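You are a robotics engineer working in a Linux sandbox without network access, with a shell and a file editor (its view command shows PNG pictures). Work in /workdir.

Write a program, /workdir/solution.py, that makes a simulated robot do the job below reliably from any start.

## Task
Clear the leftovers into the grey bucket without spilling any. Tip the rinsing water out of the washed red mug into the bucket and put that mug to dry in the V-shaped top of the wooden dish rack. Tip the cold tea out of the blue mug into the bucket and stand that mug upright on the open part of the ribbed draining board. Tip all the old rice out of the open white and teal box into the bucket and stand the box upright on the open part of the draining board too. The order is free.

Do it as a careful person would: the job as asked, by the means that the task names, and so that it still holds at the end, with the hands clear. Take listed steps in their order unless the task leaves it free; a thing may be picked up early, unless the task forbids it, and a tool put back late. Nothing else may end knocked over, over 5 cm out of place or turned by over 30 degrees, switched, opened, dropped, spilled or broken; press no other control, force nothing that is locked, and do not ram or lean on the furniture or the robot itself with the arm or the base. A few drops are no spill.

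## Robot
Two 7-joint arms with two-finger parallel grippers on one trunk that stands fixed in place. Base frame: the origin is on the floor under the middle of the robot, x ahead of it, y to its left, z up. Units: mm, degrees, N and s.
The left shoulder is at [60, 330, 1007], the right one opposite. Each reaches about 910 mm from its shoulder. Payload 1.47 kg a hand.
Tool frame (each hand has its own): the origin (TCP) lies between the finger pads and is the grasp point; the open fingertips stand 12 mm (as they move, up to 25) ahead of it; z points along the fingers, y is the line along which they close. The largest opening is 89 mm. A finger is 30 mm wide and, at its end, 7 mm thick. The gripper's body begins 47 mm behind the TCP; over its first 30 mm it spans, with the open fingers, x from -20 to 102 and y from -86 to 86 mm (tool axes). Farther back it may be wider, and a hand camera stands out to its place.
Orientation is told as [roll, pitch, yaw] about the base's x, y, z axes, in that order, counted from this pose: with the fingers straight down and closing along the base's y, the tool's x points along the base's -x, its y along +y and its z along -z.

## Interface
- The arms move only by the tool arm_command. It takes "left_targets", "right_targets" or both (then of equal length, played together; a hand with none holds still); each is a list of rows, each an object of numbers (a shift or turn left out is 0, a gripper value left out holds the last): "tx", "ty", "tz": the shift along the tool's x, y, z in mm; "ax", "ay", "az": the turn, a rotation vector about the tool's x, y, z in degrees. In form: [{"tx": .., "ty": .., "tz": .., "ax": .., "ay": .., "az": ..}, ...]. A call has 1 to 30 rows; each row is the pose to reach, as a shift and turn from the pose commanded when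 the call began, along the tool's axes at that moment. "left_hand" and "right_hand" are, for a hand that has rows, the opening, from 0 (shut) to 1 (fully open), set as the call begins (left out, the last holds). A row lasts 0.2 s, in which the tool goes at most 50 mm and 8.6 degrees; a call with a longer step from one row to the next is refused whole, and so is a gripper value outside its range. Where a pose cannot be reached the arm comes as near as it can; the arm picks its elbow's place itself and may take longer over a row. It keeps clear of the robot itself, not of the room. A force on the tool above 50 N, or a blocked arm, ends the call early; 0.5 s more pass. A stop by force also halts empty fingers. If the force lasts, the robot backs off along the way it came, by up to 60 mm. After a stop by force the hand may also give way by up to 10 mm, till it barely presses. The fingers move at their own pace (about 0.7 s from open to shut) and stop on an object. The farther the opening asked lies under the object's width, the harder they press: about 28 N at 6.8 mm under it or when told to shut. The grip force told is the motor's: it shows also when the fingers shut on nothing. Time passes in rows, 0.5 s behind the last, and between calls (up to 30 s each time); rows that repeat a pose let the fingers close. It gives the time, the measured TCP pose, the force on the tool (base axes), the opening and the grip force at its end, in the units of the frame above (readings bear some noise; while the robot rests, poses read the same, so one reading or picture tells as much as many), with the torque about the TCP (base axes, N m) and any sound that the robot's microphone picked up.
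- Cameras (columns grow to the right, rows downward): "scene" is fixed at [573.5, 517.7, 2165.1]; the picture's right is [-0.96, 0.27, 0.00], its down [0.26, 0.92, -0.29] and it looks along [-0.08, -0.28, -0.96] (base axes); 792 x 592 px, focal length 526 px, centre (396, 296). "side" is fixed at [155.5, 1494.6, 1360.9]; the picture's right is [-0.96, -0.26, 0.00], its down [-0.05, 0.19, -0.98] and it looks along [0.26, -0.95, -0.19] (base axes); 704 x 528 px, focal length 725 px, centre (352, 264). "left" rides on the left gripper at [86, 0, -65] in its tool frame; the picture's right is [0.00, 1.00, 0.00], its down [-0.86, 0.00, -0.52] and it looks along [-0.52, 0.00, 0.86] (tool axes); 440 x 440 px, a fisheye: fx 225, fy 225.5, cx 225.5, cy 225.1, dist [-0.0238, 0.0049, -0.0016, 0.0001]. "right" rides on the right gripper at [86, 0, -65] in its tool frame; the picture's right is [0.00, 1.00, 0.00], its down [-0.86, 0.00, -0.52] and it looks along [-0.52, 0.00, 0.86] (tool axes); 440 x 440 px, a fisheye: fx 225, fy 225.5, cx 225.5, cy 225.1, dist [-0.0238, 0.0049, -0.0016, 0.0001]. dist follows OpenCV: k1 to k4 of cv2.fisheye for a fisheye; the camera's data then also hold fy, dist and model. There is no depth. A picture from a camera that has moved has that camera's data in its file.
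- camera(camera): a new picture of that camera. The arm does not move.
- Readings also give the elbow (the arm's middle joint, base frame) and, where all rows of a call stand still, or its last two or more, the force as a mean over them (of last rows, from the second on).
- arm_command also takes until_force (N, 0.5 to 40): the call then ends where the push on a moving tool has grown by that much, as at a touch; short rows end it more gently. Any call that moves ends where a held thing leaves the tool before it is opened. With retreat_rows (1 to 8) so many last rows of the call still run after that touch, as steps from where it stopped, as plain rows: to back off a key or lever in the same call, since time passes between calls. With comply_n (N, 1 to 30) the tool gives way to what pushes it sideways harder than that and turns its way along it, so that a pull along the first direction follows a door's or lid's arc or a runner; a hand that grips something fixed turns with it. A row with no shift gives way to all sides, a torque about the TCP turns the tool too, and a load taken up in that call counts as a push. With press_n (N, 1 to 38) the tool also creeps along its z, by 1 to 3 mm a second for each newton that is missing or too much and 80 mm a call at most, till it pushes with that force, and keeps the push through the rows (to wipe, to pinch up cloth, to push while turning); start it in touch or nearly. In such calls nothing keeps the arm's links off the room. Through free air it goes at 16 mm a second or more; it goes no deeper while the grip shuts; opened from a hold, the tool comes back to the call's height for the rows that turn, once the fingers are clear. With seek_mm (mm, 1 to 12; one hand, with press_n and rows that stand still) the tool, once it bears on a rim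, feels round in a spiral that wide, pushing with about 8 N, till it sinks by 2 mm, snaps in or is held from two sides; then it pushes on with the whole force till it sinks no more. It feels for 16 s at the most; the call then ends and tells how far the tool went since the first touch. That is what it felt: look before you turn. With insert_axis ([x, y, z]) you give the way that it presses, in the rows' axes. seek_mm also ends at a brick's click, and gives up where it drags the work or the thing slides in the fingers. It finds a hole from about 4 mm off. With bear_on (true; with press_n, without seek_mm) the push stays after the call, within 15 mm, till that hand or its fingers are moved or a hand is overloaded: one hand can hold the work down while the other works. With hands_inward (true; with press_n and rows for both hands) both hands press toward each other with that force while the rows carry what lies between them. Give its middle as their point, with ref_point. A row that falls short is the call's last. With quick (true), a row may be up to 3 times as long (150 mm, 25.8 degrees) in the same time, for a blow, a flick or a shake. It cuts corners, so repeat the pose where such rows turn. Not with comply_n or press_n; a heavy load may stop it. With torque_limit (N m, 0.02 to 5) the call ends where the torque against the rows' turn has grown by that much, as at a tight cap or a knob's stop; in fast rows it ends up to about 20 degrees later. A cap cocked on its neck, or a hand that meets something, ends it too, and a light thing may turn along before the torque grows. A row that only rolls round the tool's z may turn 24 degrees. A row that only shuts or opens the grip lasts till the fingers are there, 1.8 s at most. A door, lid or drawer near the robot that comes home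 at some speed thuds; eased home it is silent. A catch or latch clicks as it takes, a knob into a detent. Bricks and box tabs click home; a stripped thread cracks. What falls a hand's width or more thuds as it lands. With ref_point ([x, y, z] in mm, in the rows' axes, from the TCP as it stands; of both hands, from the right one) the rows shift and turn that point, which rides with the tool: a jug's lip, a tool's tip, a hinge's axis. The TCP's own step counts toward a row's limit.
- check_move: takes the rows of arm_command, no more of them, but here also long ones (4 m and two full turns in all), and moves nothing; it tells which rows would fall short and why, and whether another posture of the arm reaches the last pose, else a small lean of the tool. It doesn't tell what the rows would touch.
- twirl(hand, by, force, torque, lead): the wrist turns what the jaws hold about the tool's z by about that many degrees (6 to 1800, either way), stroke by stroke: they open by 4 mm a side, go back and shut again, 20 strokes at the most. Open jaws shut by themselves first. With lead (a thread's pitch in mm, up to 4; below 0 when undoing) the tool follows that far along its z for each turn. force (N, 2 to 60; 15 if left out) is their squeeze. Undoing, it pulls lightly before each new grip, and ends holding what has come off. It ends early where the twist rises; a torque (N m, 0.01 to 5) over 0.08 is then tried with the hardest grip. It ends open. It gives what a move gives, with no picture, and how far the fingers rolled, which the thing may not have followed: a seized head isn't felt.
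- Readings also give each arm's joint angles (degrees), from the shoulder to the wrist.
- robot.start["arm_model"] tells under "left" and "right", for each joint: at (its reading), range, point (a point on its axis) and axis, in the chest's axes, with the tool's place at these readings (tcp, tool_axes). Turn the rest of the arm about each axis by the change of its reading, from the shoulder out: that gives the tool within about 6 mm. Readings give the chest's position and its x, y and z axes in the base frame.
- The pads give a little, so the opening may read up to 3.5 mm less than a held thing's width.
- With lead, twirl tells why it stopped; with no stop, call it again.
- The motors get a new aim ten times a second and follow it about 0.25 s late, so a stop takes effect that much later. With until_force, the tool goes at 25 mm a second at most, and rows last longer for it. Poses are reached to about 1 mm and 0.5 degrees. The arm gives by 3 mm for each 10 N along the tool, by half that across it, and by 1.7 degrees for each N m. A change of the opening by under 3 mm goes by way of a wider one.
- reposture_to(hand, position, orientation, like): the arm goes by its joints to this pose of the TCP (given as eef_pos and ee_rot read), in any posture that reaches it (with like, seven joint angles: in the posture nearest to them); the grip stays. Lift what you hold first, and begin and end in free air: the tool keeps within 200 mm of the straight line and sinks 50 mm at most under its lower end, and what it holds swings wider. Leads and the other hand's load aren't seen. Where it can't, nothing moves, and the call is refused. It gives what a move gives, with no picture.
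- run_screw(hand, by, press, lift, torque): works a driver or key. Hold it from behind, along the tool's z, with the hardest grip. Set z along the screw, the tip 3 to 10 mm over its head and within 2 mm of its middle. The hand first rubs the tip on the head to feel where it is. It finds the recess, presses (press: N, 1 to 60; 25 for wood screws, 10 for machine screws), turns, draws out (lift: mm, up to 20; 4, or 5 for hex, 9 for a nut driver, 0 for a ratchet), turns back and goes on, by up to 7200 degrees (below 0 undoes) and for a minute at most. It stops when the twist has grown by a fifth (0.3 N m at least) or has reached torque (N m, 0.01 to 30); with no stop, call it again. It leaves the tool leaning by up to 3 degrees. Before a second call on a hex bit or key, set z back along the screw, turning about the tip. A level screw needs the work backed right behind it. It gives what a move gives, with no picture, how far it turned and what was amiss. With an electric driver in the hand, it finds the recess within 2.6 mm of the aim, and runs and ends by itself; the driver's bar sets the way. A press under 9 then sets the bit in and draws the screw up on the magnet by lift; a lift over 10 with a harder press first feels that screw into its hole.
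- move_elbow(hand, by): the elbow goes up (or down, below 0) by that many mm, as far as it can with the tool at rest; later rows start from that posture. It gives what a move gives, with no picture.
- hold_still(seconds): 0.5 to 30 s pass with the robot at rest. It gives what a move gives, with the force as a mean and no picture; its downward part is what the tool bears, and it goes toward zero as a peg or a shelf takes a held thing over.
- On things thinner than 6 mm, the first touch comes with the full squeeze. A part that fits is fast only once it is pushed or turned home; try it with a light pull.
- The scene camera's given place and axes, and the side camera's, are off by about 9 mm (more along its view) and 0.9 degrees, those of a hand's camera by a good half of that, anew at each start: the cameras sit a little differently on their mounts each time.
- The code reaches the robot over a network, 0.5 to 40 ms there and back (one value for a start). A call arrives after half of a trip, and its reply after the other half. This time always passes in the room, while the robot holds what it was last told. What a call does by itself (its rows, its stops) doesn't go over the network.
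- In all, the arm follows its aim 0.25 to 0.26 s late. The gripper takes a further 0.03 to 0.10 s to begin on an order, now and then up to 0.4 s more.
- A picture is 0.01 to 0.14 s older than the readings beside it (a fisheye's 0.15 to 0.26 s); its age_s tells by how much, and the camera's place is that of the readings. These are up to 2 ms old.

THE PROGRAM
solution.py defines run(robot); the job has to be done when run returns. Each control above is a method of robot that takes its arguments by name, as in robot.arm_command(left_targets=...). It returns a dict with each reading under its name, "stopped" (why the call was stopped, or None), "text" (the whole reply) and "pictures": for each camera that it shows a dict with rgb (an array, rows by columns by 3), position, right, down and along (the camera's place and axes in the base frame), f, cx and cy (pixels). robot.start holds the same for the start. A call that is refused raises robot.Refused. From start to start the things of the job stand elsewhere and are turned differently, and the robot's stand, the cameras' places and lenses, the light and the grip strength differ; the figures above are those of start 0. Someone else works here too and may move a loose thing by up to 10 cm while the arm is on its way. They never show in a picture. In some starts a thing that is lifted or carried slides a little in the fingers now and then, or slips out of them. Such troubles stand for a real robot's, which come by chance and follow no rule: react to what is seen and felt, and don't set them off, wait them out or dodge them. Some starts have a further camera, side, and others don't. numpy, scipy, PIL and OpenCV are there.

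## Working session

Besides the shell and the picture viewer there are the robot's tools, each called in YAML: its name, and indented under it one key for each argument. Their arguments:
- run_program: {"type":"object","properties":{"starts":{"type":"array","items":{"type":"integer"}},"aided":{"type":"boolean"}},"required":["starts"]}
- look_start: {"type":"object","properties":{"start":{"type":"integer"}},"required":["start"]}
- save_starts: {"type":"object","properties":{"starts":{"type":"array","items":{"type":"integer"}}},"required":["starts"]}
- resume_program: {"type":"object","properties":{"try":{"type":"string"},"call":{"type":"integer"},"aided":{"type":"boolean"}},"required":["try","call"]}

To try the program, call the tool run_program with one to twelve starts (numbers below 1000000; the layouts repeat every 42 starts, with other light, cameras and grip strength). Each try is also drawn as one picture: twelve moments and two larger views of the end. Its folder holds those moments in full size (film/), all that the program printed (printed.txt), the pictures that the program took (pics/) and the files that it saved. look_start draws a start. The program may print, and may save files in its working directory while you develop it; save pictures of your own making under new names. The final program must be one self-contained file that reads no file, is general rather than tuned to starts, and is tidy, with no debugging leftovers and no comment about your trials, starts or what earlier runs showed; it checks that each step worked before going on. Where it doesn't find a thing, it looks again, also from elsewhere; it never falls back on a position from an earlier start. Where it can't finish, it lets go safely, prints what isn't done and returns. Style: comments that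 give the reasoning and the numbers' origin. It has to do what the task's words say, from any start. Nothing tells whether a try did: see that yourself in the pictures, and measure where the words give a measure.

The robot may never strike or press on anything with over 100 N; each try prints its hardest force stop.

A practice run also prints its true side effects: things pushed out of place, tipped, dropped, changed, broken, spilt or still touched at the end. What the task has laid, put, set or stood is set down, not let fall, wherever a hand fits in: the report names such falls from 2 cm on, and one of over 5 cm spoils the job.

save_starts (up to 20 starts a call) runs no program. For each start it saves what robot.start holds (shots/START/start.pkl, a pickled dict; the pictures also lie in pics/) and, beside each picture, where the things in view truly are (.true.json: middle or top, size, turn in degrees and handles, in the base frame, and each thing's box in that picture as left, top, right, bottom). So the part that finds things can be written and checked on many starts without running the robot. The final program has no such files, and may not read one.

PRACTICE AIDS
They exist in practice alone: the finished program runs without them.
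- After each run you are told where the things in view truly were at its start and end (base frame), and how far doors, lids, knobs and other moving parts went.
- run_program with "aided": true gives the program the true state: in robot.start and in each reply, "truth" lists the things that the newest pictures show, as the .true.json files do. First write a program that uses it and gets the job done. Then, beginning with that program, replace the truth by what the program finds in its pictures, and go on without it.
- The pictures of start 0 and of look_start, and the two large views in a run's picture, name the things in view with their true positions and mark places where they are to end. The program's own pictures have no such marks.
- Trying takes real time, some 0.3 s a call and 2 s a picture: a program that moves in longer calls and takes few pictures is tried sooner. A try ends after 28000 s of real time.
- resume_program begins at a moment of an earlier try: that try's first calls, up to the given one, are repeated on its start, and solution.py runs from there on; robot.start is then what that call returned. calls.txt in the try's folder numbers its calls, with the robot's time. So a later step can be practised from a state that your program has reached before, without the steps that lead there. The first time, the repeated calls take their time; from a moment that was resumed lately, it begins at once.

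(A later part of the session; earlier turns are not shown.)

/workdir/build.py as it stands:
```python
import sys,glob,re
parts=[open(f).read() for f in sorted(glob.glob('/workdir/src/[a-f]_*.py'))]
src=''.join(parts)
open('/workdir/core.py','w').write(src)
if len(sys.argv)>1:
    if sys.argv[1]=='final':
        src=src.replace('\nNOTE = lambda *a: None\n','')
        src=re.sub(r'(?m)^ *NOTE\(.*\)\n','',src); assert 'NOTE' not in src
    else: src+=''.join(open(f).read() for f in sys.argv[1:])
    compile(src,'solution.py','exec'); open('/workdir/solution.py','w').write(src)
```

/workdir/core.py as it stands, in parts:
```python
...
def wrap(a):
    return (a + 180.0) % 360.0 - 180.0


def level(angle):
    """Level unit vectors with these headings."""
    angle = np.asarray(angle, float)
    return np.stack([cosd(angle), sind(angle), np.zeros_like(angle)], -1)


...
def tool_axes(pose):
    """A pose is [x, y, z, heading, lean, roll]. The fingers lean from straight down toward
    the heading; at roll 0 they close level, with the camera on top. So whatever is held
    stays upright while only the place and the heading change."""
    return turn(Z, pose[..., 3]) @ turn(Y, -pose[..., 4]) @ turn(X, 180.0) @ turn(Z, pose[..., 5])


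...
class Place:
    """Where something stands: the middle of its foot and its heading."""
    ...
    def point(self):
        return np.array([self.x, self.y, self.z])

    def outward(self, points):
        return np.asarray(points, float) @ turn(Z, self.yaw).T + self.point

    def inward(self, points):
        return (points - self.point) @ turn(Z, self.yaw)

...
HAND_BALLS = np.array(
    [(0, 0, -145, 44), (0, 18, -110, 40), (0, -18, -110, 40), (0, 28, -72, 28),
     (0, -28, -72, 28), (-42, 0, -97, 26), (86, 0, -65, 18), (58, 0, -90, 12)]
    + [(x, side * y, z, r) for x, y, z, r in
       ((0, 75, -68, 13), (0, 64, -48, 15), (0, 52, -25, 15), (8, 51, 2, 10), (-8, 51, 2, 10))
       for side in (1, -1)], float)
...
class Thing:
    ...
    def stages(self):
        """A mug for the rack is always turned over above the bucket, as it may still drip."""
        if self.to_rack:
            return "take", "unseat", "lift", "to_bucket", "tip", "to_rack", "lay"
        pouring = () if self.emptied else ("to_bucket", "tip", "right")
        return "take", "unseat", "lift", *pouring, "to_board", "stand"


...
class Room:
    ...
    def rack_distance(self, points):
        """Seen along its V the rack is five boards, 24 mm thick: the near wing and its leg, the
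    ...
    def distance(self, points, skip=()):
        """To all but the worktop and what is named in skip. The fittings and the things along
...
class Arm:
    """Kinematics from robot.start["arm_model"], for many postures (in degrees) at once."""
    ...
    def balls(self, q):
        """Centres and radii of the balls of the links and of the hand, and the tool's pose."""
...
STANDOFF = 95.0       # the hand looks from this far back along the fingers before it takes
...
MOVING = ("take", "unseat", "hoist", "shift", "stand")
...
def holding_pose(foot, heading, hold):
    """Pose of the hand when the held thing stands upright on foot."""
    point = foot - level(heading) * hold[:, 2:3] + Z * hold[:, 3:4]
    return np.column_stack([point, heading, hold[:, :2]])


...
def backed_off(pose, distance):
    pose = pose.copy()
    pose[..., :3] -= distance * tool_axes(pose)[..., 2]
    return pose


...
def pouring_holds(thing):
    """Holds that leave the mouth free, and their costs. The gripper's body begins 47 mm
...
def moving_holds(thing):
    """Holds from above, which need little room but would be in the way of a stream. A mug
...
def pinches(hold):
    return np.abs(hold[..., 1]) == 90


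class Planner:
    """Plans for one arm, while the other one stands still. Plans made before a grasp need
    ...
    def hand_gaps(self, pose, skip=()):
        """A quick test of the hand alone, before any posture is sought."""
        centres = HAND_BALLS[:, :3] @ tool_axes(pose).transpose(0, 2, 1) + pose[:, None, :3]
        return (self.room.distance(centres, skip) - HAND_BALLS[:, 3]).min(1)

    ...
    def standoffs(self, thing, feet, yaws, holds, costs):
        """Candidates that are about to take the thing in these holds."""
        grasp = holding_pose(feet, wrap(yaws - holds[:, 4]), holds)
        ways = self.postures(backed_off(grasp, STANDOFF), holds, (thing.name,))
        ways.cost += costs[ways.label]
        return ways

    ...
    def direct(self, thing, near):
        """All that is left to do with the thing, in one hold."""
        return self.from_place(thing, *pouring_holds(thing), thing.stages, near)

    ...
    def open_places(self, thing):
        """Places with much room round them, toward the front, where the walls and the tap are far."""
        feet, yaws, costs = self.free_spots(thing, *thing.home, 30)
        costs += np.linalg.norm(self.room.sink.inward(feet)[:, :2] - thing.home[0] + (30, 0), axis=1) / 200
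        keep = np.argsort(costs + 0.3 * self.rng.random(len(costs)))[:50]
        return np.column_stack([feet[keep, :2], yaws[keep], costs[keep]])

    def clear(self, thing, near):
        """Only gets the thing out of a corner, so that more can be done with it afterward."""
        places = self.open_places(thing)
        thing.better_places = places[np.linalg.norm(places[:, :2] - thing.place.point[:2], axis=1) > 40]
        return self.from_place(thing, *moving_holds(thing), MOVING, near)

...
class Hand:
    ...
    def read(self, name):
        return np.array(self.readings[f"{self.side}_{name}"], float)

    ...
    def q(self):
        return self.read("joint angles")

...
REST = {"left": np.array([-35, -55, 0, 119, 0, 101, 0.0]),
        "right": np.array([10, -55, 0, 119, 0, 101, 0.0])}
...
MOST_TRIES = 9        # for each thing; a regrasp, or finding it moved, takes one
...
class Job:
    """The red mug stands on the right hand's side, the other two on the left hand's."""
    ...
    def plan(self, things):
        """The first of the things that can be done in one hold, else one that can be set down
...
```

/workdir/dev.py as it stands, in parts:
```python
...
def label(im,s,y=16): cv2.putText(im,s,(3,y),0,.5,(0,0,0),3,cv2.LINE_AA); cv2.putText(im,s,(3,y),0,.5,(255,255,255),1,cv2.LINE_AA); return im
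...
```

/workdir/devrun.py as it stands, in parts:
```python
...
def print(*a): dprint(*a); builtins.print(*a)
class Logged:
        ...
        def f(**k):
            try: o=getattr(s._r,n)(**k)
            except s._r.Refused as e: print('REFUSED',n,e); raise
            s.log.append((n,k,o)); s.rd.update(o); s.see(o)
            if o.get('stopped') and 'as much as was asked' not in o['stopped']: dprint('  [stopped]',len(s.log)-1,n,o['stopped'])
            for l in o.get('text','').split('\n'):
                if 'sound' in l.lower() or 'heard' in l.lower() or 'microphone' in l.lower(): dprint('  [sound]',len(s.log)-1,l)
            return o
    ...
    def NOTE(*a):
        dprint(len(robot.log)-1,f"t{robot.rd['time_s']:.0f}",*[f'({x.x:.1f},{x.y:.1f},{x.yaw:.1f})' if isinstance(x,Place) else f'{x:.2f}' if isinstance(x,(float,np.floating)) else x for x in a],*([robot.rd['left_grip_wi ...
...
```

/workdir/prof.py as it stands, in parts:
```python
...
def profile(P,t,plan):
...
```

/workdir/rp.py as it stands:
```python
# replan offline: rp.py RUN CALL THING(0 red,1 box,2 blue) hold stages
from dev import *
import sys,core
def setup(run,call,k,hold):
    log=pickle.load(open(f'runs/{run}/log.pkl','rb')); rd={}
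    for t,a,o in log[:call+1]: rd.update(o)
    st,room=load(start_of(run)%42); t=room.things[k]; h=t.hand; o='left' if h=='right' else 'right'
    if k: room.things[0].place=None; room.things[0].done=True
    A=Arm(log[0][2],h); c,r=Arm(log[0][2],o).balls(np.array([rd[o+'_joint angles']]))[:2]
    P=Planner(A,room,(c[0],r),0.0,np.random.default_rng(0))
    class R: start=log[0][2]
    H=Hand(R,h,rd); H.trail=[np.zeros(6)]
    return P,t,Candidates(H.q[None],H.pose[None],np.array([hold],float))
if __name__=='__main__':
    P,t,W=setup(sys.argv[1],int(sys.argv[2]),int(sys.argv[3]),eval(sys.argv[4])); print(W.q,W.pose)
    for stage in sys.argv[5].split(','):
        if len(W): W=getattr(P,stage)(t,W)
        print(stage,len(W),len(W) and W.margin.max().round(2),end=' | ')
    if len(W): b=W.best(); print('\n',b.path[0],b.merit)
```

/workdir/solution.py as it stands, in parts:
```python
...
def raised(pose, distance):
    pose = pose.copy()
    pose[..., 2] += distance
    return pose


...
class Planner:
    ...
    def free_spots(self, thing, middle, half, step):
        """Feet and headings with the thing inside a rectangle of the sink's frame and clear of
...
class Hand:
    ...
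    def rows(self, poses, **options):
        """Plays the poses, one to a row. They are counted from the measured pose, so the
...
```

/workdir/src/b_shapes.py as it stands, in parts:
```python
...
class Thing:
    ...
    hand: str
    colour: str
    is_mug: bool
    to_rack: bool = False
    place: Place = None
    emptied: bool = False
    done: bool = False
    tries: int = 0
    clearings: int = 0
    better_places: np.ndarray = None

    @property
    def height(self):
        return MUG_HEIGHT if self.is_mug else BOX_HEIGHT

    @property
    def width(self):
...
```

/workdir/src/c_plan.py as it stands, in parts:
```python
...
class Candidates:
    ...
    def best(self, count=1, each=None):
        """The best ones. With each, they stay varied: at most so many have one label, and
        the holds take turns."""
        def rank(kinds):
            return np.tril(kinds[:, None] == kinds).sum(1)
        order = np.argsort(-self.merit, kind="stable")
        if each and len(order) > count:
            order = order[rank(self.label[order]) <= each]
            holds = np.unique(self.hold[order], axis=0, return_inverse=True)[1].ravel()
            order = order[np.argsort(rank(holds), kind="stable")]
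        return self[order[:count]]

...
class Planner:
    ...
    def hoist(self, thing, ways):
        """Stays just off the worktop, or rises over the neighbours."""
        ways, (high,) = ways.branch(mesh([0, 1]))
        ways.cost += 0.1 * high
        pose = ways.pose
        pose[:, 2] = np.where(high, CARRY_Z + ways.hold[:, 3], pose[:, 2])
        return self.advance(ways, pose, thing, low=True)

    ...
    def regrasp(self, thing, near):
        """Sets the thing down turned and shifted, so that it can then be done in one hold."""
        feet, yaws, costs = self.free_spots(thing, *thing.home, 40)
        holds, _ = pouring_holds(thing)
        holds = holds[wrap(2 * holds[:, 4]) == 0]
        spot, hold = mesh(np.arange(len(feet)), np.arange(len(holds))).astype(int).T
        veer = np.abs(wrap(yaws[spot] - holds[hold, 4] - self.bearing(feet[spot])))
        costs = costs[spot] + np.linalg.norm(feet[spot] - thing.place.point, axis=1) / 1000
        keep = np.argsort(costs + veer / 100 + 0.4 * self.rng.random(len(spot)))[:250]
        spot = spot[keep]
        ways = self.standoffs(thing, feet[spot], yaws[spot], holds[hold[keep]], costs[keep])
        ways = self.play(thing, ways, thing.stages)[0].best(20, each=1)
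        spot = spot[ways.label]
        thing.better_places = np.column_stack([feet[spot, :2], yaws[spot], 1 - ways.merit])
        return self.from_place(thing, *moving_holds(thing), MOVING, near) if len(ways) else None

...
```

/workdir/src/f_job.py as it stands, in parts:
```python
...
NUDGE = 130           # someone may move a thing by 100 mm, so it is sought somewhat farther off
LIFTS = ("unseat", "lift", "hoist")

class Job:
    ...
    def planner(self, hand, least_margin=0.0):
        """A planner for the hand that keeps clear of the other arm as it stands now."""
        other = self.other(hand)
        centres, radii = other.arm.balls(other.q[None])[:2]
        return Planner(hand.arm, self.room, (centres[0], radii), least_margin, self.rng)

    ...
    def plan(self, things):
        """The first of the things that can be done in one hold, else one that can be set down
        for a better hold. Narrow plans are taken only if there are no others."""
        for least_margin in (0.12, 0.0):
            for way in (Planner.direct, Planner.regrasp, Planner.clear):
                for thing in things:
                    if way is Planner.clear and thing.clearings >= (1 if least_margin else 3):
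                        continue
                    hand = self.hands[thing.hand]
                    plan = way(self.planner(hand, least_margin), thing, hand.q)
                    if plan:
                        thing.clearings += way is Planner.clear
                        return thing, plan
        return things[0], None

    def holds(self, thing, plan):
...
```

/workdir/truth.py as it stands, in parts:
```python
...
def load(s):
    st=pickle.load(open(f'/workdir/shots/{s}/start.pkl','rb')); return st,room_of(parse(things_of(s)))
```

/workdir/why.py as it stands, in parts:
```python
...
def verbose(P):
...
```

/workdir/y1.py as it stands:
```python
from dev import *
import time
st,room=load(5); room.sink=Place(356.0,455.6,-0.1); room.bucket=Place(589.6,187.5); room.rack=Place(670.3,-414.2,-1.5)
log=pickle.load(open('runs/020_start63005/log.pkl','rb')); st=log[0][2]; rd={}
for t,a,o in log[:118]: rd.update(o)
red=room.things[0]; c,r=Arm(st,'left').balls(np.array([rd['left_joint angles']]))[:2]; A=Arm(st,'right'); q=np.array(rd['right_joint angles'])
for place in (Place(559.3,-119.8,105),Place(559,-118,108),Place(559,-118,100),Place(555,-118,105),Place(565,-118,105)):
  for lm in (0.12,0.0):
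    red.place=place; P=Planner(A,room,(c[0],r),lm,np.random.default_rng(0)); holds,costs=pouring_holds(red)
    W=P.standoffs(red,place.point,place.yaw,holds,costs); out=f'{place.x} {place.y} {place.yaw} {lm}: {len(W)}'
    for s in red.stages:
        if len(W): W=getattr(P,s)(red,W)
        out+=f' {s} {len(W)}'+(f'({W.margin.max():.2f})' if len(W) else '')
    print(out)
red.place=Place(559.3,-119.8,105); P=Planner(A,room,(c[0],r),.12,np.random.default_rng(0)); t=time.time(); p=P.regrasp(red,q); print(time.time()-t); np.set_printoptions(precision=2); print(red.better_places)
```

```bash
cd /workdir; cat > y2.py <<'EOF'
from prof import *
st,room=load(5); room.sink=Place(356.0,455.6,-0.1); room.bucket=Place(589.6,187.5); room.rack=Place(670.3,-414.2,-1.5)
log=pickle.load(open('runs/020_start63005/log.pkl','rb')); st=log[0][2]; rd={}
for t,a,o in log[:118]: rd.update(o)
red=room.things[0]; c,r=Arm(st,'left').balls(np.array([rd['left_joint angles']]))[:2]; A=Arm(st,'right'); q=np.array(rd['right_joint angles'])
P=Planner(A,room,(c[0],r),0.,np.random.default_rng(0)); C=verbose(P); np.set_printoptions(precision=0)
print(A.low,A.high)
for place in (Place(565,-118,105),Place(560,-118,180),Place(560,-118,140)):
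    red.place=place; holds,costs=pouring_holds(red)
    W=P.standoffs(red,place.point,place.yaw,holds,costs); C.clear()
    for s in red.stages:
        if len(W): W=getattr(P,s)(red,W)
        print(s,len(W),len(W) and W.margin.max().round(2),dict(C)); C.clear()
    p=P.direct(red,q)
    if p: profile(P,red,p)
EOF
python3 y2.py; python3 - <<'EOF'
import sys; sys.path.insert(0,'/workdir')
from truth import *
for s in range(32):
    st,room=load(s); print(s,room.sink.point[:2].round(),(room.bucket.point-room.sink.point)[:2].round(),(room.rack.point-room.sink.point)[:2].round(),round(room.rack.yaw),end=' | ' if s%2==0 else '\n')
EOF
```

```text
[-175. -116. -175.   -3. -175.  -95. -175.] [175. 118. 175. 181. 175. 178. 175.]
take 34 1.0 {(1, 'miss'): 3}
unseat 34 1.0 {}
lift 34 1.0 {}
to_bucket 157 0.92 {(4, 'miss'): 6, (4, 'room15'): 7}
tip 15 0.73 {(5, 'room15'): 18, (6, 'room15'): 16, (6, 'J3'): 13, (7, 'room15'): 8, (7, 'J7'): 164, (7, 'sing'): 2, (7, 'miss'): 3, (7, 'J3'): 6, (8, 'J7'): 35, (8, 'sing'): 9, (8, 'room15'): 2, (8, 'miss'): 2, (8, 'J3'): 2}
to_rack 7 0.13 {(10, 'room13'): 90, (10, 'room15'): 17, (10, 'J7'): 6}
lay 1 0.0 {(11, 'room15'): 2, (14, 'room15'): 4}
take      1.07room30 [ 562. -112.  980.  -65.   46.    0.] [ 46.  22.  -6.  94. -42.  81. 118.]
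unseat    1.50room30 [ 562. -112. 1030.  -65.   46.    0.] [ 46.  20.  -6.  89. -42.  87. 114.]
lift      1.86sing [ 562. -112. 1118.  -65.   46.    0.] [ 47.  20.  -6.  77. -42.  97. 106.]
to_bucket 0.92load [ 568.  190. 1118.   -6.   46.    0.] [ 53.  36.   6.  58. -47.  69.  74.]
tip       0.78load 0.72load 0.86room34 0.79room34 [ 618.  153. 1102.   -6.   84. -129.] [ 57.  31.  -2.  84. -96.  60. -13.]
to_rack   0.44load 0.00J7 [ 597. -406. 1252.   -2.   44. -180.] [  47.  -24.  -45.  105.  -22.   48. -172.]
lay       0.06J7 0.02room15 [ 531. -405. 1170.   -2.   44. -180.] [  36.  -38.  -36.  129.  -32.   40. -165.]
take 77 1.0 {(1, 'sing'): 5}
unseat 77 1.0 {}
lift 77 1.0 {}
to_bucket 336 0.92 {(4, 'miss'): 24, (4, 'sing'): 11, (4, 'room15'): 7, (4, 'J1'): 7}
tip 27 0.73 {(5, 'room15'): 18, (5, 'J1'): 1, (6, 'room15'): 43, (6, 'J1'): 3, (6, 'J3'): 5, (7, 'room15'): 40, (7, 'J3'): 12, (7, 'J7'): 320, (7, 'sing'): 13, (7, 'miss'): 8, (8, 'J7'): 91, (8, 'sing'): 21, (8, 'room15'): 8, (8, 'miss'): 1}
to_rack 47 0.65 {(9, 'room15'): 8, (9, 'load'): 3, (9, 'sing'): 18, (9, 'miss'): 12, (10, 'room13'): 76, (10, 'J7'): 31, (10, 'room15'): 20, (10, 'J1'): 1}
lay 39 0.65 {(11, 'room15'): 3, (14, 'room15'): 5}
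take      0.65room35 [ 553. -119.  980.   10.   46.    0.] [-45. -16.  72. 143.  16.  -2.   7.]
unseat    1.00sing [ 553. -119. 1030.   10.   46.    0.] [-33. -21.  58. 139.  19.   8.   3.]
lift      1.32room33 [ 553. -119. 1118.   10.   46.    0.] [-28. -26.  49. 130.  20.  24.   1.]
to_bucket 0.74room33 [ 591.  166. 1118.   94.   46.    0.] [  9.  41.  43.  60.  13.  61. -61.]
tip       0.78load 0.71load 0.86room33 0.79room33 [ 556.  217. 1102.   94.   84.  129.] [-1. 41. 53. 85. 71. 40. 16.]
to_rack   1.56sing 1.20J7 [ 567. -405. 1252.   -2.   44.  180.] [-66. -29.  39. 108.  40.  56. 147.]
lay       0.87self/V 1.67J7 [ 501. -404. 1170.   -2.   44.  180.] [-57. -43.  31. 132.  49.  52. 137.]
take 69 1.0 {}
unseat 69 1.0 {}
lift 69 1.0 {}
to_bucket 311 0.92 {(4, 'miss'): 14, (4, 'sing'): 5, (4, 'room15'): 12, (4, 'J1'): 3}
tip 27 0.73 {(5, 'room15'): 30, (5, 'J1'): 1, (6, 'J3'): 15, (6, 'room15'): 35, (6, 'J1'): 3, (7, 'room15'): 29, (7, 'J3'): 16, (7, 'J7'): 304, (7, 'miss'): 7, (7, 'sing'): 7, (8, 'J7'): 76, (8, 'sing'): 19, (8, 'room15'): 8, (8, 'miss'): 1, (8, 'J3'): 3}
to_rack 17 0.73 {(9, 'miss'): 3, (9, 'sing'): 8, (10, 'room13'): 149, (10, 'J7'): 15, (10, 'room15'): 24}
lay 8 0.73 {(11, 'room15'): 3, (14, 'room15'): 6}
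take      0.98room35 [ 553. -117.  980.  -10.   46.    0.] [ 87.  -7. -56. 131. -71.  35.  95.]
unseat    1.18room41 [ 553. -117. 1030.  -10.   46.    0.] [ 88. -14. -53. 128. -68.  43.  88.]
lift      1.84room33 [ 553. -117. 1118.  -10.   46.    0.] [ 89. -20. -48. 119. -62.  56.  77.]
to_bucket 0.92load [ 569.  180. 1118.   19.   46.    0.] [ 83.  26. -43.  84.  -7.  35.  35.]
tip       0.77load 0.73load 0.86room33 0.79room33 [ 609.  227. 1102.   19.   84.  129.] [ 98.  68. -75.  87.  42.  -7. 153.]
to_rack   1.14J7 0.79J7 [ 597. -406. 1252.   -2.   44.  180.] [ 125.   19. -144.  105.   28.   50.  155.]
lay       0.87self/V 0.94J3 [ 531. -405. 1170.   -2.   44.  180.] [ 133.   34. -152.  129.   39.   44.  144.]
0 [352. 460.] [ 245. -269.] [ 319. -871.] -2 | 1 [252. 360.] [ 245. -269.] [ 319. -871.] -2
2 [302. 360.] [ 280. -261.] [ 318. -845.] -9 | 3 [252. 360.] [ 245. -269.] [ 319. -871.] -2
4 [252. 460.] [ 245. -269.] [ 305. -868.] -5 | 5 [352. 460.] [ 245. -269.] [ 319. -871.] -2
6 [302. 410.] [ 245. -269.] [ 253. -863.] 7 | 7 [302. 410.] [ 266. -283.] [ 328. -817.] -3
8 [302. 410.] [ 245. -269.] [ 319. -871.] -2 | 9 [252. 460.] [ 245. -269.] [ 319. -871.] -2
10 [302. 410.] [ 245. -269.] [ 319. -871.] -2 | 11 [252. 410.] [ 268. -265.] [ 319. -871.] -2
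12 [302. 410.] [ 245. -269.] [ 319. -871.] -2 | 13 [302. 410.] [ 254. -265.] [ 319. -871.] -2
14 [302. 410.] [ 293. -267.] [ 319. -871.] -2 | 15 [252. 460.] [ 256. -249.] [ 319. -871.] -2
16 [252. 410.] [ 245. -269.] [ 319. -855.] -12 | 17 [302. 460.] [ 245. -269.] [ 319. -871.] -2
18 [252. 460.] [ 245. -269.] [ 319. -871.] -2 | 19 [352. 460.] [ 245. -269.] [ 319. -871.] -2
20 [252. 410.] [ 282. -257.] [ 319. -871.] -2 | 21 [302. 460.] [ 245. -269.] [ 311. -837.] 18
22 [252. 410.] [ 245. -269.] [ 311. -868.] 1 | 23 [252. 460.] [ 245. -269.] [ 319. -871.] -2
24 [252. 410.] [ 245. -269.] [ 319. -871.] -2 | 25 [302. 360.] [ 245. -269.] [ 264. -834.] -9
26 [352. 410.] [ 245. -269.] [ 309. -841.] -7 | 27 [302. 460.] [ 245. -269.] [ 319. -871.] -2
28 [252. 460.] [ 245. -269.] [ 324. -845.] 6 | 29 [302. 411.] [ 245. -270.] [ 250. -849.] -10
30 [302. 460.] [ 248. -257.] [ 319. -871.] -2 | 31 [352. 460.] [ 245. -269.] [ 319. -871.] -2
```

```bash
cd /workdir; cat > sim.py <<'EOF'
# sim.py SEEDS : Job.plan loop offline on mixed layouts with measuring noise (seed<32: that layout itself)
import sys,time
from truth import *
np.set_printoptions(precision=0,suppress=True,linewidth=200)
ROOMS=[load(s)[1] for s in range(32)]; ST=load(5)[0]
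def rel(room,p,K): return Place(p.x-room.sink.x+K.x,p.y-room.sink.y+K.y,p.yaw)
def layout(seed):
    rng=np.random.default_rng(seed)
    while True:
        a,b,c,d,e=[ROOMS[seed]]*5 if seed<32 else [ROOMS[i] for i in rng.integers(32,size=5)]
        K=a.sink if seed<32 else Place(rng.choice([252,302,352]),rng.choice([360,410,460]))
        class R: start=ST
        J=Job(R); room=J.room; room.sink=K; room.bucket=rel(b,b.bucket,K); room.rack=rel(c,c.rack,K); red,blue,box=room.things
        red.place=rel(d,d.things[0].place,K); box.place=rel(e,e.things[1].place,K); blue.place=rel(e,e.things[2].place,K)
        if seed>=32: red.place.yaw=rng.uniform(-180,180)
        if seed<32 or room.distance(red.place.outward(red.points),('red mug',)).min()>8: break
    for p in (room.sink,room.bucket,room.rack,red.place,blue.place,box.place): p.x+=rng.normal()*4; p.y+=rng.normal()*4
    for h in REST: J.hands[h].readings[h+'_joint angles']=REST[h]
    return J,rng
def play(seed):
    J,rng=layout(seed); room=J.room; out=f'{seed:3d} K{room.sink.point[:2]}'; t0=time.time()
    for side in('right','left'):
        while things:=[t for t in room.things if t.hand==side and not t.done and t.tries<MOST_TRIES]:
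            t,p=J.plan(things); t.tries+=1
            if p is None: out+=f' | FAIL {t.name}'; t.tries=99; continue
            if 'stand' in p.stages:
                d=p.stages['stand'][1]; f=d[:3]+level(d[3])*p.hold[2]+rng.normal(size=3)*3; t.place=Place(f[0],f[1],d[3]+p.hold[4]+rng.normal()*2)
            else: t.place=None
            if 'shift' in p.stages: out+=f' | re-{t.name[:3]} {p.merit:.2f}'+('p' if pinches(p.hold) else '')
            else: t.done=t.emptied=True; out+=f' | {t.name[:3]} {p.merit:.2f}'
        if side=='right': room.things[0].place=None; room.things[0].done or (out:=out+' FAIL'); room.things[0].done=True
    print(out,'' if all(t.done for t in room.things) else 'FAIL',f'{time.time()-t0:.0f}s',flush=True)
if __name__=='__main__':
    for s in map(int,sys.argv[1:]): play(s)
EOF
cat > two.sh <<'EOF'
export OMP_NUM_THREADS=1 OPENBLAS_NUM_THREADS=1
python3 sim.py $(seq $1 2 $2) > o1.txt 2>&1 &
python3 sim.py $(seq $(($1+1)) 2 $2) > o2.txt 2>&1; wait; sort -n o1.txt o2.txt > $3
EOF
timeout 575 bash two.sh 100 139 base.txt; sort -n o1.txt o2.txt
```

```text
100 K[256. 413.] | red 0.43 | blu 0.29 | ric -0.15  36s
101 K[255. 407.] | red 0.11 | blu 0.32 | ric -0.30  23s
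102 K[355. 360.] | red -0.23 | blu 0.39 | ric 0.00  30s
103 K[246. 407.] | red 0.26 | blu 0.32 | ric -0.16  30s
104 K[252. 369.] | re-red 0.29 | red 0.42 | blu 0.26 | ric -0.19  50s
105 K[256. 410.] | re-red 0.23 | red 0.32 | blu 0.06 | ric -0.97  50s
106 K[251. 464.] | re-red -0.91p | red 0.40 | blu 0.42 | ric -0.07  38s
107 K[304. 358.] | re-red -1.43p | red 0.10 | blu 0.22 | ric -0.69  31s
108 K[256. 352.] | re-red -0.52 | red 0.37 | blu 0.18 | ric -0.01  45s
109 K[354. 359.] | re-red 0.25 | red 0.41 | blu -0.11 | ric -0.45  47s
110 K[352. 462.] | re-red 0.26 | red 0.40 | blu 0.36 | ric 0.01  45s
111 K[312. 412.] | re-red -0.70 | red 0.21 | blu 0.19 | ric -0.21  43s
112 K[361. 456.] | red 0.24 | blu -0.17 | ric -0.01  17s
113 K[262. 420.] | re-red -0.06 | red 0.15 | blu 0.47 | ric 0.01  47s
114 K[303. 408.] | red 0.05 | blu 0.21 | ric -0.08  17s
115 K[298. 410.] | red -0.15 | blu 0.16 | ric -0.76  17s
116 K[357. 462.] | re-red -0.53 | red 0.35 | blu 0.33 | ric -0.04  39s
117 K[300. 463.] | re-red -0.90p | red 0.41 | blu 0.33 | ric 0.06  39s
118 K[251. 458.] | re-red -0.06 | red 0.40 | blu -0.02 | ric -0.01  42s
119 K[353. 413.] | red -0.27 | ric -0.21 | blu 0.20  14s
120 K[353. 408.] | red 0.23 | blu 0.43 | re-ric -0.71 | ric 0.02  43s
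121 K[354. 464.] | re-red -0.22 | red 0.17 | blu 0.42 | ric -0.16  48s
122 K[302. 359.] | red -0.14 | blu 0.41 | re-ric -0.69 | ric -0.02  39s
123 K[301. 360.] | red 0.35 | ric -0.09 | blu 0.11  22s
124 K[354. 356.] | re-red 0.24 | red 0.18 | blu 0.33 | ric -0.45  36s
125 K[300. 458.] | red 0.11 | blu 0.44 | ric -0.07  20s
126 K[247. 462.] | red 0.08 | ric -0.38 | blu -0.10  13s
127 K[258. 465.] | re-red 0.18 | red 0.40 | blu 0.37 | ric 0.01  35s
128 K[301. 363.] | red -0.08 | blu -0.18 | ric -0.03  15s
129 K[350. 459.] | red 0.07 | blu 0.31 | ric -0.11  19s
130 K[258. 410.] | red -0.09 | blu 0.21 | ric -0.34  13s
131 K[306. 459.] | red 0.36 | blu 0.43 | ric -0.33  17s
132 K[347. 413.] | re-red 0.27 | red 0.41 | blu 0.34 | ric 0.08  37s
```

```bash
cd /workdir; sort -n o1.txt o2.txt > base.txt; pkill -f sim.py; python3 - <<'EOF'
def sub(f,a,b,n=1):
    p='src/'+f; s=open(p).read(); assert s.count(a)==n,(f,a,s.count(a)); open(p,'w').write(s.replace(a,b))
C,F,B='c_plan.py','f_job.py','b_shapes.py'
sub(C,'''        """The best ones. With each, they stay varied: at most so many have one label, and
        the holds take turns."""''','''        """The best ones. With each, they stay varied: at most so many have one label, and the
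        holds and the elbow's sides take turns, as what is awkward now may be the only way later."""''')
sub(C,'''            order = order[rank(self.label[order]) <= each]
            holds = np.unique(self.hold[order], axis=0, return_inverse=True)[1].ravel()
            order = order[np.argsort(rank(holds), kind="stable")]
''','''            kinds = np.column_stack([self.hold, np.round(self.q[:, 2] / 50)])
            kinds = np.unique(kinds[order], axis=0, return_inverse=True)[1].ravel()
            order = order[np.argsort(rank(kinds), kind="stable")]
            order = order[rank(self.label[order]) <= each]
''')
sub(C,'''        costs = costs[spot] + np.linalg.norm(feet[spot] - thing.place.point, axis=1) / 1000
        keep = np.argsort(costs + veer / 100 + 0.4 * self.rng.random(len(spot)))[:250]
''','''        way = np.linalg.norm(feet[spot] - thing.place.point, axis=1)
        costs = costs[spot] + way / 1000
        # Where it stands now will not do, however well the spot beside it seems to.
        unchanged = (way < 30) & (np.abs(wrap(yaws[spot] - thing.place.yaw)) < 20)
        keep = np.argsort(costs + veer / 100 + 0.4 * self.rng.random(len(spot)) + 10 * unchanged)[:250]
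''')
sub(F,'''        for least_margin in (0.12, 0.0):
            for way in (Planner.direct, Planner.regrasp, Planner.clear):
                for thing in things:
                    if way is Planner.clear and thing.clearings >= (1 if least_margin else 3):
                        continue
                    hand = self.hands[thing.hand]
                    plan = way(self.planner(hand, least_margin), thing, hand.q)
                    if plan:
                        thing.clearings += way is Planner.clear
                        return thing, plan
        return things[0], None
''','''        for way, least_margin, most_moves in WAYS:
            for thing in (thing for thing in things if thing.moves < most_moves):
                hand = self.hands[thing.hand]
                plan = way(self.planner(hand, least_margin), thing, hand.q)
                if plan:
                    thing.moves += way is not Planner.direct
                    return thing, plan
        return things[0], None
''')
sub(F,'''LIFTS = (''','''# Ways to plan, by preference: the least margin, and how often the thing may have been moved before.
WAYS = ((Planner.direct, 0.12, MOST_TRIES), (Planner.regrasp, 0.12, 3), (Planner.clear, 0.12, 1),
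        (Planner.direct, 0.0, MOST_TRIES), (Planner.regrasp, 0.0, MOST_TRIES), (Planner.clear, 0.0, 5))
LIFTS = (''')
sub(B,'clearings: int = 0','moves: int = 0')
EOF
python3 build.py; python3 y1.py | tail -22
```

```text
559.3 -119.8 105 0.12: 39 take 39(1.00) unseat 39(1.00) lift 39(1.00) to_bucket 180(0.92) tip 18(0.73) to_rack 8(0.23) lay 2(0.23)
559.3 -119.8 105 0.0: 39 take 39(1.00) unseat 39(1.00) lift 39(1.00) to_bucket 181(0.92) tip 18(0.73) to_rack 16(0.23) lay 5(0.23)
559 -118 108 0.12: 42 take 42(1.00) unseat 42(1.00) lift 42(1.00) to_bucket 191(0.92) tip 18(0.73) to_rack 5(0.14) lay 0
559 -118 108 0.0: 42 take 42(1.00) unseat 42(1.00) lift 42(1.00) to_bucket 194(0.92) tip 18(0.73) to_rack 11(0.14) lay 2(0.07)
559 -118 100 0.12: 34 take 34(1.00) unseat 34(1.00) lift 34(1.00) to_bucket 158(0.92) tip 15(0.73) to_rack 6(0.16) lay 0
559 -118 100 0.0: 34 take 34(1.00) unseat 34(1.00) lift 34(1.00) to_bucket 159(0.92) tip 15(0.73) to_rack 10(0.16) lay 1(0.01)
555 -118 105 0.12: 41 take 41(1.00) unseat 41(1.00) lift 41(1.00) to_bucket 189(0.92) tip 18(0.73) to_rack 4(0.14) lay 1(0.14)
555 -118 105 0.0: 41 take 41(1.00) unseat 41(1.00) lift 41(1.00) to_bucket 191(0.92) tip 18(0.73) to_rack 15(0.14) lay 6(0.14)
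565 -118 105 0.12: 34 take 34(1.00) unseat 34(1.00) lift 34(1.00) to_bucket 156(0.92) tip 15(0.73) to_rack 7(0.17) lay 0
565 -118 105 0.0: 37 take 34(1.00) unseat 34(1.00) lift 34(1.00) to_bucket 157(0.92) tip 15(0.73) to_rack 12(0.17) lay 3(0.02)
17.684376001358032
[[ 598.   -119.82  134.9     0.46]
 [ 638.07  -79.89  134.9     0.7 ]
 [ 637.93 -159.89  119.9     1.24]
 [ 558.   -119.75  164.9     0.98]
 [ 558.   -119.75 -180.1     1.03]
 [ 598.   -119.82 -180.1     1.08]
 [ 678.07  -79.96 -150.1     0.94]
 [ 517.93 -159.68  119.9     0.96]]
```

```bash
cd /workdir; python3 - <<'EOF'
s=open('sim.py').read()
s=s.replace("    rng=np.random.default_rng(seed)\n","    rng=np.random.default_rng(seed); seed%=1000\n")
open('sim.py','w').write(s)
EOF
export OMP_NUM_THREADS=1 OPENBLAS_NUM_THREADS=1
python3 sim.py 1005 2005 3005 4005 5005 6005 > o1.txt 2>&1 & python3 sim.py 7005 8005 9005 10005 11005 12005 > o2.txt 2>&1; wait; cat o1.txt o2.txt
```

```text
1005 K[349. 459.] | re-red -0.58 | red 0.41 | blu 0.39 | ric 0.08  46s
2005 K[354. 462.] | re-red -0.98 | red 0.36 | blu 0.29 | ric 0.20  36s
3005 K[348. 464.] | re-red -0.75 | red 0.41 | blu 0.41 | ric 0.09  39s
4005 K[346. 462.] | FAIL red mug FAIL | blu 0.29 | ric 0.00  49s
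5005 K[352. 461.] | FAIL red mug FAIL | blu 0.29 | ric -0.01  39s
6005 K[348. 466.] | FAIL red mug FAIL | blu 0.30 | ric 0.02  40s
7005 K[355. 459.] | re-red -0.73 | red 0.41 | blu 0.30 | ric 0.01  41s
8005 K[358. 459.] | re-red -0.76 | red -0.09 | blu 0.31 | ric 0.13  41s
9005 K[359. 457.] | re-red -0.69 | red 0.43 | blu 0.39 | ric 0.08  37s
10005 K[352. 462.] | re-red -0.83 | red 0.42 | blu 0.24 | ric 0.19  39s
11005 K[348. 463.] | re-red -0.71 | red 0.42 | blu 0.28 | ric 0.10  35s
12005 K[342. 465.] | re-red -0.54 | red 0.41 | blu 0.33 | ric 0.18  38s
```

```bash
cd /workdir; bash two.sh 100 179 new.txt; bash two.sh 0 31 new32.txt
```

```text
Still running in the background as job /tmp/bash_jobs.1000/a309becaed5e (pid 25998).
```

```bash
cd /workdir; cat new.txt | head -90; cat o1.txt o2.txt | wc -l
```

```text
100 K[256. 413.] | red 0.43 | blu 0.29 | ric -0.15  21s
101 K[255. 407.] | red 0.11 | blu 0.32 | ric -0.30  14s
102 K[355. 360.] | red -0.23 | blu 0.39 | ric 0.00  21s
103 K[246. 407.] | red 0.26 | blu 0.32 | ric -0.16  18s
104 K[252. 369.] | re-red 0.29 | red 0.42 | blu 0.26 | ric -0.19  52s
105 K[256. 410.] | re-red 0.27 | red 0.32 | blu 0.06 | ric -0.97  47s
106 K[251. 464.] | re-red -0.86p | red 0.40 | blu 0.42 | ric -0.07  41s
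107 K[304. 358.] | re-red -1.06p | red 0.39 | blu 0.22 | ric -0.69  36s
108 K[256. 352.] | re-red -0.60 | red 0.31 | blu 0.17 | ric -0.01  53s
109 K[354. 359.] | re-red 0.20 | red 0.38 | blu -0.11 | ric -0.45  50s
110 K[352. 462.] | re-red 0.28 | red 0.40 | blu 0.38 | ric 0.01  54s
111 K[312. 412.] | re-red -0.65 | red 0.20 | blu 0.19 | ric -0.21  49s
112 K[361. 456.] | red 0.24 | blu -0.17 | ric -0.01  18s
113 K[262. 420.] | re-red -0.05 | red 0.27 | blu 0.47 | ric 0.01  65s
114 K[303. 408.] | red 0.05 | blu 0.21 | ric -0.08  20s
115 K[298. 410.] | red -0.01 | blu 0.16 | ric -0.76  20s
116 K[357. 462.] | re-red -0.55 | red 0.42 | blu 0.32 | ric -0.04  50s
117 K[300. 463.] | re-red -0.98p | red 0.42 | blu 0.33 | ric 0.06  51s
118 K[251. 458.] | re-red -0.08 | red 0.40 | blu -0.02 | ric -0.01  57s
119 K[353. 413.] | red -0.27 | ric -0.21 | blu 0.19  19s
120 K[353. 408.] | red 0.23 | blu 0.43 | re-ric -0.71 | ric 0.10  48s
121 K[354. 464.] | re-red 0.03 | red 0.20 | blu 0.42 | ric -0.16  51s
122 K[302. 359.] | red -0.14 | blu 0.41 | re-ric -0.69 | ric -0.02  37s
123 K[301. 360.] | red 0.35 | ric -0.09 | blu 0.11  23s
124 K[354. 356.] | re-red 0.02 | red 0.31 | blu 0.33 | ric -0.45  34s
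125 K[300. 458.] | red 0.06 | blu 0.44 | ric -0.07  20s
126 K[247. 462.] | red 0.08 | ric -0.38 | blu -0.07  14s
127 K[258. 465.] | re-red 0.18 | red 0.40 | blu 0.37 | ric 0.01  39s
128 K[301. 363.] | red -0.08 | blu -0.18 | ric -0.03  17s
129 K[350. 459.] | red 0.13 | blu 0.31 | ric -0.11  22s
130 K[258. 410.] | red -0.09 | blu 0.20 | ric -0.34  11s
131 K[306. 459.] | red 0.36 | blu 0.43 | ric -0.33  16s
132 K[347. 413.] | re-red 0.30 | red 0.41 | blu 0.34 | ric 0.08  52s
133 K[305. 456.] | re-red 0.21 | red -0.26 | blu 0.36 | ric 0.01  47s
134 K[298. 410.] | re-red 0.25 | red 0.41 | blu 0.34 | ric 0.04  54s
135 K[348. 358.] | red -0.24 | ric 0.01 | blu -0.35  18s
136 K[251. 355.] | red 0.36 | blu 0.26 | ric -0.09  18s
137 K[298. 361.] | re-red -0.79 | red 0.08 | blu -0.17 | ric -0.86  41s
138 K[306. 408.] | red -0.14 | blu 0.30 | ric -0.06  20s
139 K[256. 409.] | red -0.32 | blu 0.42 | ric -0.15  17s
140 K[354. 357.] | re-red 0.25 | red 0.40 | blu 0.32 | ric -0.02  52s
141 K[249. 411.] | re-red 0.17 | red 0.41 | blu 0.22 | ric -0.05  49s
142 K[301. 405.] | red 0.30 | blu 0.06 | ric -0.40  19s
143 K[302. 459.] | re-red 0.04 | red 0.41 | blu 0.20 | ric -0.03  50s
144 K[354. 457.] | re-red -0.61 | red 0.29 | blu 0.01 | ric -0.52  38s
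145 K[350. 460.] | red 0.41 | blu 0.43 | ric 0.13  28s
146 K[300. 404.] | re-red -0.39 | red 0.42 | blu 0.36 | ric -0.00  47s
147 K[304. 463.] | re-red 0.12 | red 0.42 | blu 0.30 | ric 0.01  51s
148 K[347. 353.] | re-red -0.37 | red 0.31 | blu -0.00 | ric -0.11  53s
149 K[248. 464.] | re-red -0.85 | red 0.23 | blu 0.07 | ric -0.46  37s
150 K[344. 363.] | red 0.07 | blu 0.42 | ric 0.07  21s
151 K[356. 361.] | re-red -0.99p | red 0.43 | blu 0.04 | ric -0.12  44s
152 K[254. 359.] | red 0.09 | blu 0.20 | ric 0.00  18s
153 K[248. 411.] | re-red -0.06 | red 0.40 | blu 0.12 | ric -0.07  57s
154 K[249. 409.] | re-red 0.03 | red 0.38 | ric -0.24 | blu 0.15  55s
155 K[291. 363.] | red 0.05 | blu 0.36 | ric 0.08  19s
156 K[252. 362.] | re-red -0.49 | red 0.33 | blu 0.09 | ric -0.81  40s
157 K[301. 361.] | re-red -0.13 | red 0.42 | blu 0.08 | ric -0.14  49s
158 K[289. 365.] | red 0.25 | blu -0.42 | re-ric 0.08 | ric 0.11  46s
159 K[302. 458.] | red 0.05 | blu 0.42 | ric -0.45  47s
160 K[293. 366.] | red 0.28 | blu 0.34 | ric 0.08  18s
161 K[249. 361.] | re-red -0.16 | re-red -0.54 | red -0.30 | blu 0.28 | re-ric -0.65 | re-ric -0.56 | ric -0.52  107s
162 K[306. 462.] | red 0.31 | blu 0.28 | ric -0.15  20s
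163 K[302. 418.] | re-red -0.06 | red 0.41 | blu 0.41 | ric 0.21  47s
164 K[298. 357.] | red 0.40 | blu 0.41 | re-ric -0.76 | ric -0.06  46s
165 K[350. 353.] | re-red -0.73 | red -0.39 | ric -0.68 | blu 0.04  38s
166 K[349. 408.] | re-red -1.18p | red 0.42 | blu 0.41 | ric -0.02  54s
167 K[302. 465.] | red 0.36 | blu 0.41 | ric -0.06  18s
168 K[354. 413.] | re-red -0.51 | red 0.31 | blu 0.43 | ric 0.08  43s
169 K[304. 408.] | re-red -0.07 | red 0.42 | blu 0.34 | ric 0.10  57s
170 K[353. 364.] | red 0.29 | ric 0.12 | blu 0.22  20s
171 K[303. 409.] | red 0.27 | blu 0.41 | re-ric 0.11 | ric 0.00  54s
172 K[298. 362.] | re-red 0.20 | red 0.40 | blu 0.05 | ric -0.04  60s
173 K[251. 463.] | re-red 0.17 | red 0.41 | blu 0.17 | ric -0.42  48s
174 K[351. 455.] | red 0.28 | blu -0.18 | ric 0.17  18s
175 K[254. 357.] | red 0.41 | blu -0.17 | ric -0.07  16s
176 K[341. 457.] | red 0.42 | blu -0.02 | ric -0.25  19s
177 K[301. 362.] | red 0.37 | ric -0.14 | blu -0.27  28s
178 K[296. 453.] | red -0.00 | blu 0.36 | ric -0.12  19s
179 K[353. 404.] | re-red -0.78 | red -0.02 | blu 0.36 | ric -0.03  61s
11
```

```bash
cd /workdir; cat > y3.py <<'EOF'
from sim import *
from why import verbose
import collections
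for seed in map(int,sys.argv[1:]):
    J,rng=layout(seed); room=J.room; red=room.things[0]; hand=J.hands['right']
    print(seed,'rel sink',room.sink.inward(red.place.point),red.place.yaw,'rel rack',room.rack.inward(red.place.point))
    holds,costs=moving_holds(red); P=J.planner(hand,0.0)
    grasp=holding_pose(red.place.point,wrap(red.place.yaw-holds[:,4]),holds)
    c=HAND_BALLS[:,:3]@tool_axes(grasp).transpose(0,2,1)+grasp[:,None,:3]; d=room.distance(c,(red.name,))-HAND_BALLS[:,3]
    g=np.minimum(d.min(1),P.hand_gaps(backed_off(grasp,STANDOFF),(red.name,)))
    for i in np.argsort(-g)[:8]: print('  ',holds[i],round(g[i]),'ball',d[i].argmin(),'rack' if abs((room.rack_distance(c[i])-HAND_BALLS[:,3]).min()-d[i].min())<.01 else '')
    if seed==int(sys.argv[1]): C=verbose(P)
    red.better_places=P.open_places(red); C.clear()
    W=P.standoffs(red,red.place.point,red.place.yaw,holds,costs); print('standoff',len(W),dict(C)); C.clear()
    for s in MOVING:
        if len(W): W=getattr(P,s)(red,W)
        print(s,len(W),len(W) and W.margin.max().round(2),dict(C)); C.clear()
EOF
python3 y3.py 4005 5005 6005
```

```text
4005 rel sink [ 303.5 -636.6    0. ] -34.0 rel rack [-26.2 227.2   0. ]
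   [  0. -90.  37.  75. -30.] 19 ball 16 rack
   [  0.  90.  37.  75. 120.] 14 ball 17 rack
   [  0. -90.  37.  75.   0.] 13 ball 16 rack
   [  0. -90.  37.  75.  60.] 13 ball 14 rack
   [ 0. 90. 37. 75. 60.] 13 ball 17 rack
   [ 0. 90. 37. 75.  0.] 12 ball 15 rack
   [  0. -90.  37.  75.  90.] 11 ball 14 rack
   [ 0. 90. 37. 75. 90.] 11 ball 17 rack
standoff 153 {(0, 'sing'): 10, (0, 'J7'): 2}
take 73 0.35 {(1, 'sing'): 1, (1, 'room30'): 9, (1, 'room39'): 32, (1, 'room42'): 13, (1, 'room41'): 25}
unseat 73 0.18 {}
hoist 128 0.18 {(3, 'J7'): 1, (3, 'sing'): 4, (3, 'miss'): 13}
shift 0 0 {(4, 'load'): 3082}
stand 0 0 {}
5005 rel sink [ 300.6 -641.2    0. ] -34.0 rel rack [-17.9 224.7   0. ]
   [  0. -90.  37.  75. -30.] 16 ball 16 rack
   [  0.  90.  37.  75. 120.] 11 ball 17 rack
   [  0. -90.  37.  75.   0.] 11 ball 16 rack
   [  0. -90.  37.  75.  60.] 11 ball 14 rack
   [ 0. 90. 37. 75. 60.] 11 ball 17 rack
   [ 0. 90. 37. 75.  0.] 10 ball 15 rack
   [  0. -90.  37.  75.  90.] 9 ball 14 rack
   [ 0. 90. 37. 75. 90.] 9 ball 17 rack
standoff 146 {(0, 'sing'): 13, (0, 'J7'): 3}
take 47 0.28 {(1, 'miss'): 1, (1, 'room30'): 7, (1, 'room39'): 37, (1, 'room42'): 20, (1, 'room41'): 34}
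unseat 47 0.12 {}
hoist 81 0.12 {(3, 'miss'): 10, (3, 'sing'): 3}
shift 0 0 {(4, 'load'): 1820}
stand 0 0 {}
6005 rel sink [ 300.7 -644.4    0. ] -34.0 rel rack [-30.5 222.3   0. ]
   [  0. -90.  37.  75. -30.] 14 ball 16 rack
   [  0.  90.  37.  75. 120.] 9 ball 17 rack
   [  0. -90.  37.  75.   0.] 8 ball 16 rack
   [  0. -90.  37.  75.  60.] 8 ball 14 rack
   [ 0. 90. 37. 75. 60.] 8 ball 17 rack
   [ 0. 90. 37. 75.  0.] 7 ball 15 rack
   [  0. -90.  37.  75.  90.] 7 ball 14 rack
   [ 0. 90. 37. 75. 90.] 7 ball 17 rack
standoff 144 {(0, 'J7'): 2, (0, 'sing'): 1}
take 63 0.22 {(1, 'sing'): 1, (1, 'room30'): 8, (1, 'room41'): 32, (1, 'room42'): 14, (1, 'room39'): 26}
unseat 63 0.07 {}
hoist 98 0.07 {(3, 'sing'): 25, (3, 'J7'): 1, (3, 'miss'): 2}
shift 0 0 {(4, 'load'): 2340}
stand 0 0 {}
```

```bash
cd /workdir; sort -n o1.txt o2.txt | grep -c . ; sort -n o1.txt o2.txt | grep FAIL; kill -- -$(cat /tmp/bash_jobs.1000/a309becaed5e/pid) 2>/dev/null; python3 - <<'EOF'
def sub(f,a,b,n=1):
    p='src/'+f; s=open(p).read(); assert s.count(a)==n,(f,a,s.count(a)); open(p,'w').write(s.replace(a,b))
C='c_plan.py'
sub(C,'''        """The best ones. With each, they stay varied: at most so many have one label, and the
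        holds and the elbow's sides take turns, as what is awkward now may be the only way later."""''',
'''        """The best ones. With each, they stay varied, as what is awkward now may be the only way
        later: the holds and the elbow's sides take turns, and so do the labels, so many at a time."""''')
sub(C,'''            order = order[rank(self.label[order]) <= each]
''','''            order = order[np.argsort((rank(self.label[order]) - 1) // each, kind="stable")]
''')
sub(C,'''        ways.cost += 0.1 * high
''','''        ways.cost += 0.1 * high
        ways.label = 2 * ways.label + high
''')
EOF
python3 build.py
export OMP_NUM_THREADS=1 OPENBLAS_NUM_THREADS=1
python3 sim.py 4005 5005 6005 1005 2005 161 105 > o1.txt 2>&1 & python3 sim.py 107 120 122 137 156 165 166 > o2.txt 2>&1; wait; cat o1.txt o2.txt
```

```text
14
4005 K[350. 458.] | re-red -1.25p | red 0.41 | blu 0.29 | ric 0.15  48s
5005 K[356. 457.] | re-red -1.29p | red 0.38 | blu 0.28 | ric 0.16  62s
6005 K[352. 462.] | re-red -1.32p | red 0.41 | blu 0.30 | ric 0.17  64s
1005 K[349. 461.] | re-red -0.53 | red 0.42 | blu 0.39 | ric 0.16  53s
2005 K[354. 464.] | re-red -0.88 | red 0.42 | blu 0.30 | ric 0.20  50s
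161 K[249. 361.] | re-red -0.16 | re-red -0.51 | red -0.31 | blu 0.28 | re-ric -0.65 | re-ric -0.56 | ric -0.52  124s
105 K[256. 410.] | re-red 0.27 | red 0.32 | blu 0.06 | ric -0.97  51s
107 K[304. 358.] | re-red -0.96p | red 0.39 | blu 0.22 | ric -0.43  51s
120 K[353. 408.] | red 0.23 | blu 0.43 | re-ric -0.69 | ric 0.13  45s
122 K[302. 359.] | red 0.10 | blu 0.42 | re-ric -0.69 | ric -0.01  52s
137 K[298. 361.] | re-red -0.78 | red 0.28 | blu -0.17 | ric -0.66  43s
156 K[252. 362.] | re-red -0.38 | red 0.42 | blu 0.12 | ric -0.81  36s
165 K[350. 353.] | red -0.17 | ric -0.68 | blu -0.08  19s
166 K[349. 408.] | re-red -1.15p | red 0.43 | blu 0.41 | ric -0.02  65s
```

```bash
cd /workdir; grep -E "plan .*\[ *0\. +-?90\." runs/*/dev.txt | cut -c1-140; ls runs | grep -E "^01[2-4]"; grep -c "" runs/014_start5/dev.txt; grep -E "plan |down|Stop|moved\]" runs/014_start5/dev.txt | cut -c1-170 | head
```

```text
runs/011_start11/dev.txt:30 t31 plan red mug [  0. -90.  37.  75. 120.] -1.40 ['take', 'hoist', 'shift', 'stand']
runs/011_start5/dev.txt:32 t33 plan red mug [ 0. 90. 37. 75.  0.] -1.41 ['take', 'hoist', 'shift', 'stand']
runs/015_start11/dev.txt:38 t36 plan red mug [  0. -90.  37.  75.  30.] -1.61 ['take', 'hoist', 'shift', 'stand']
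runs/016_start11/dev.txt:38 t37 plan red mug [  0. -90.  37.  75.  60.] -1.45 ['take', 'unseat', 'hoist', 'shift', 'stand']
runs/020_start924011/dev.txt:39 t39 plan red mug [  0. -90.  37.  75.  90.] -0.96 ['take', 'unseat', 'hoist', 'shift', 'stand']
012_start0
013_start0
013_start5
014_start0
014_start5grep: runs/014_start5/dev.txt: No such file or directory
grep: runs/014_start5/dev.txt: No such file or directory
```

```bash
cd /workdir; cat > devnudge.py <<'EOF'

_plan=Job.plan; _nudged=set()
def plan_nudged(self,things):
    true={t.name:t.place for t in things}; rng=np.random.default_rng(int(abs(self.room.sink.x*1000)))
    for t in things:
        if t.name in _nudged: continue
        feet,yaws,costs=self.planner(self.hands[t.hand]).free_spots(t,*t.home,10)
        d=np.linalg.norm(feet-t.place.point,axis=1); ok=np.flatnonzero((d>45)&(d<100)&(np.abs(wrap(yaws-t.place.yaw))<35))
        if len(ok): i=rng.choice(ok); t.place=Place(feet[i,0],feet[i,1],yaws[i])
    thing,plan=_plan(self,things)
    for t in things:
        if t is not thing: t.place=true[t.name]
    if thing.name not in _nudged: NOTE('BELIEF',thing.name,thing.place,'true',true[thing.name])
    _nudged.add(thing.name); return thing,plan
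Job.plan=plan_nudged
_drain=Job.drain
def drain_shake(self,thing):
    hand=self.hands[thing.hand]; pose=hand.trail[-1]; _drain(self,thing)
    NOTE('shake',hand.rows(np.array([raised(pose,20),pose]*3+[pose])))
Job.drain=drain_shake
EOF
python3 build.py devrun.py devnudge.py
```

```text
(no output)
```

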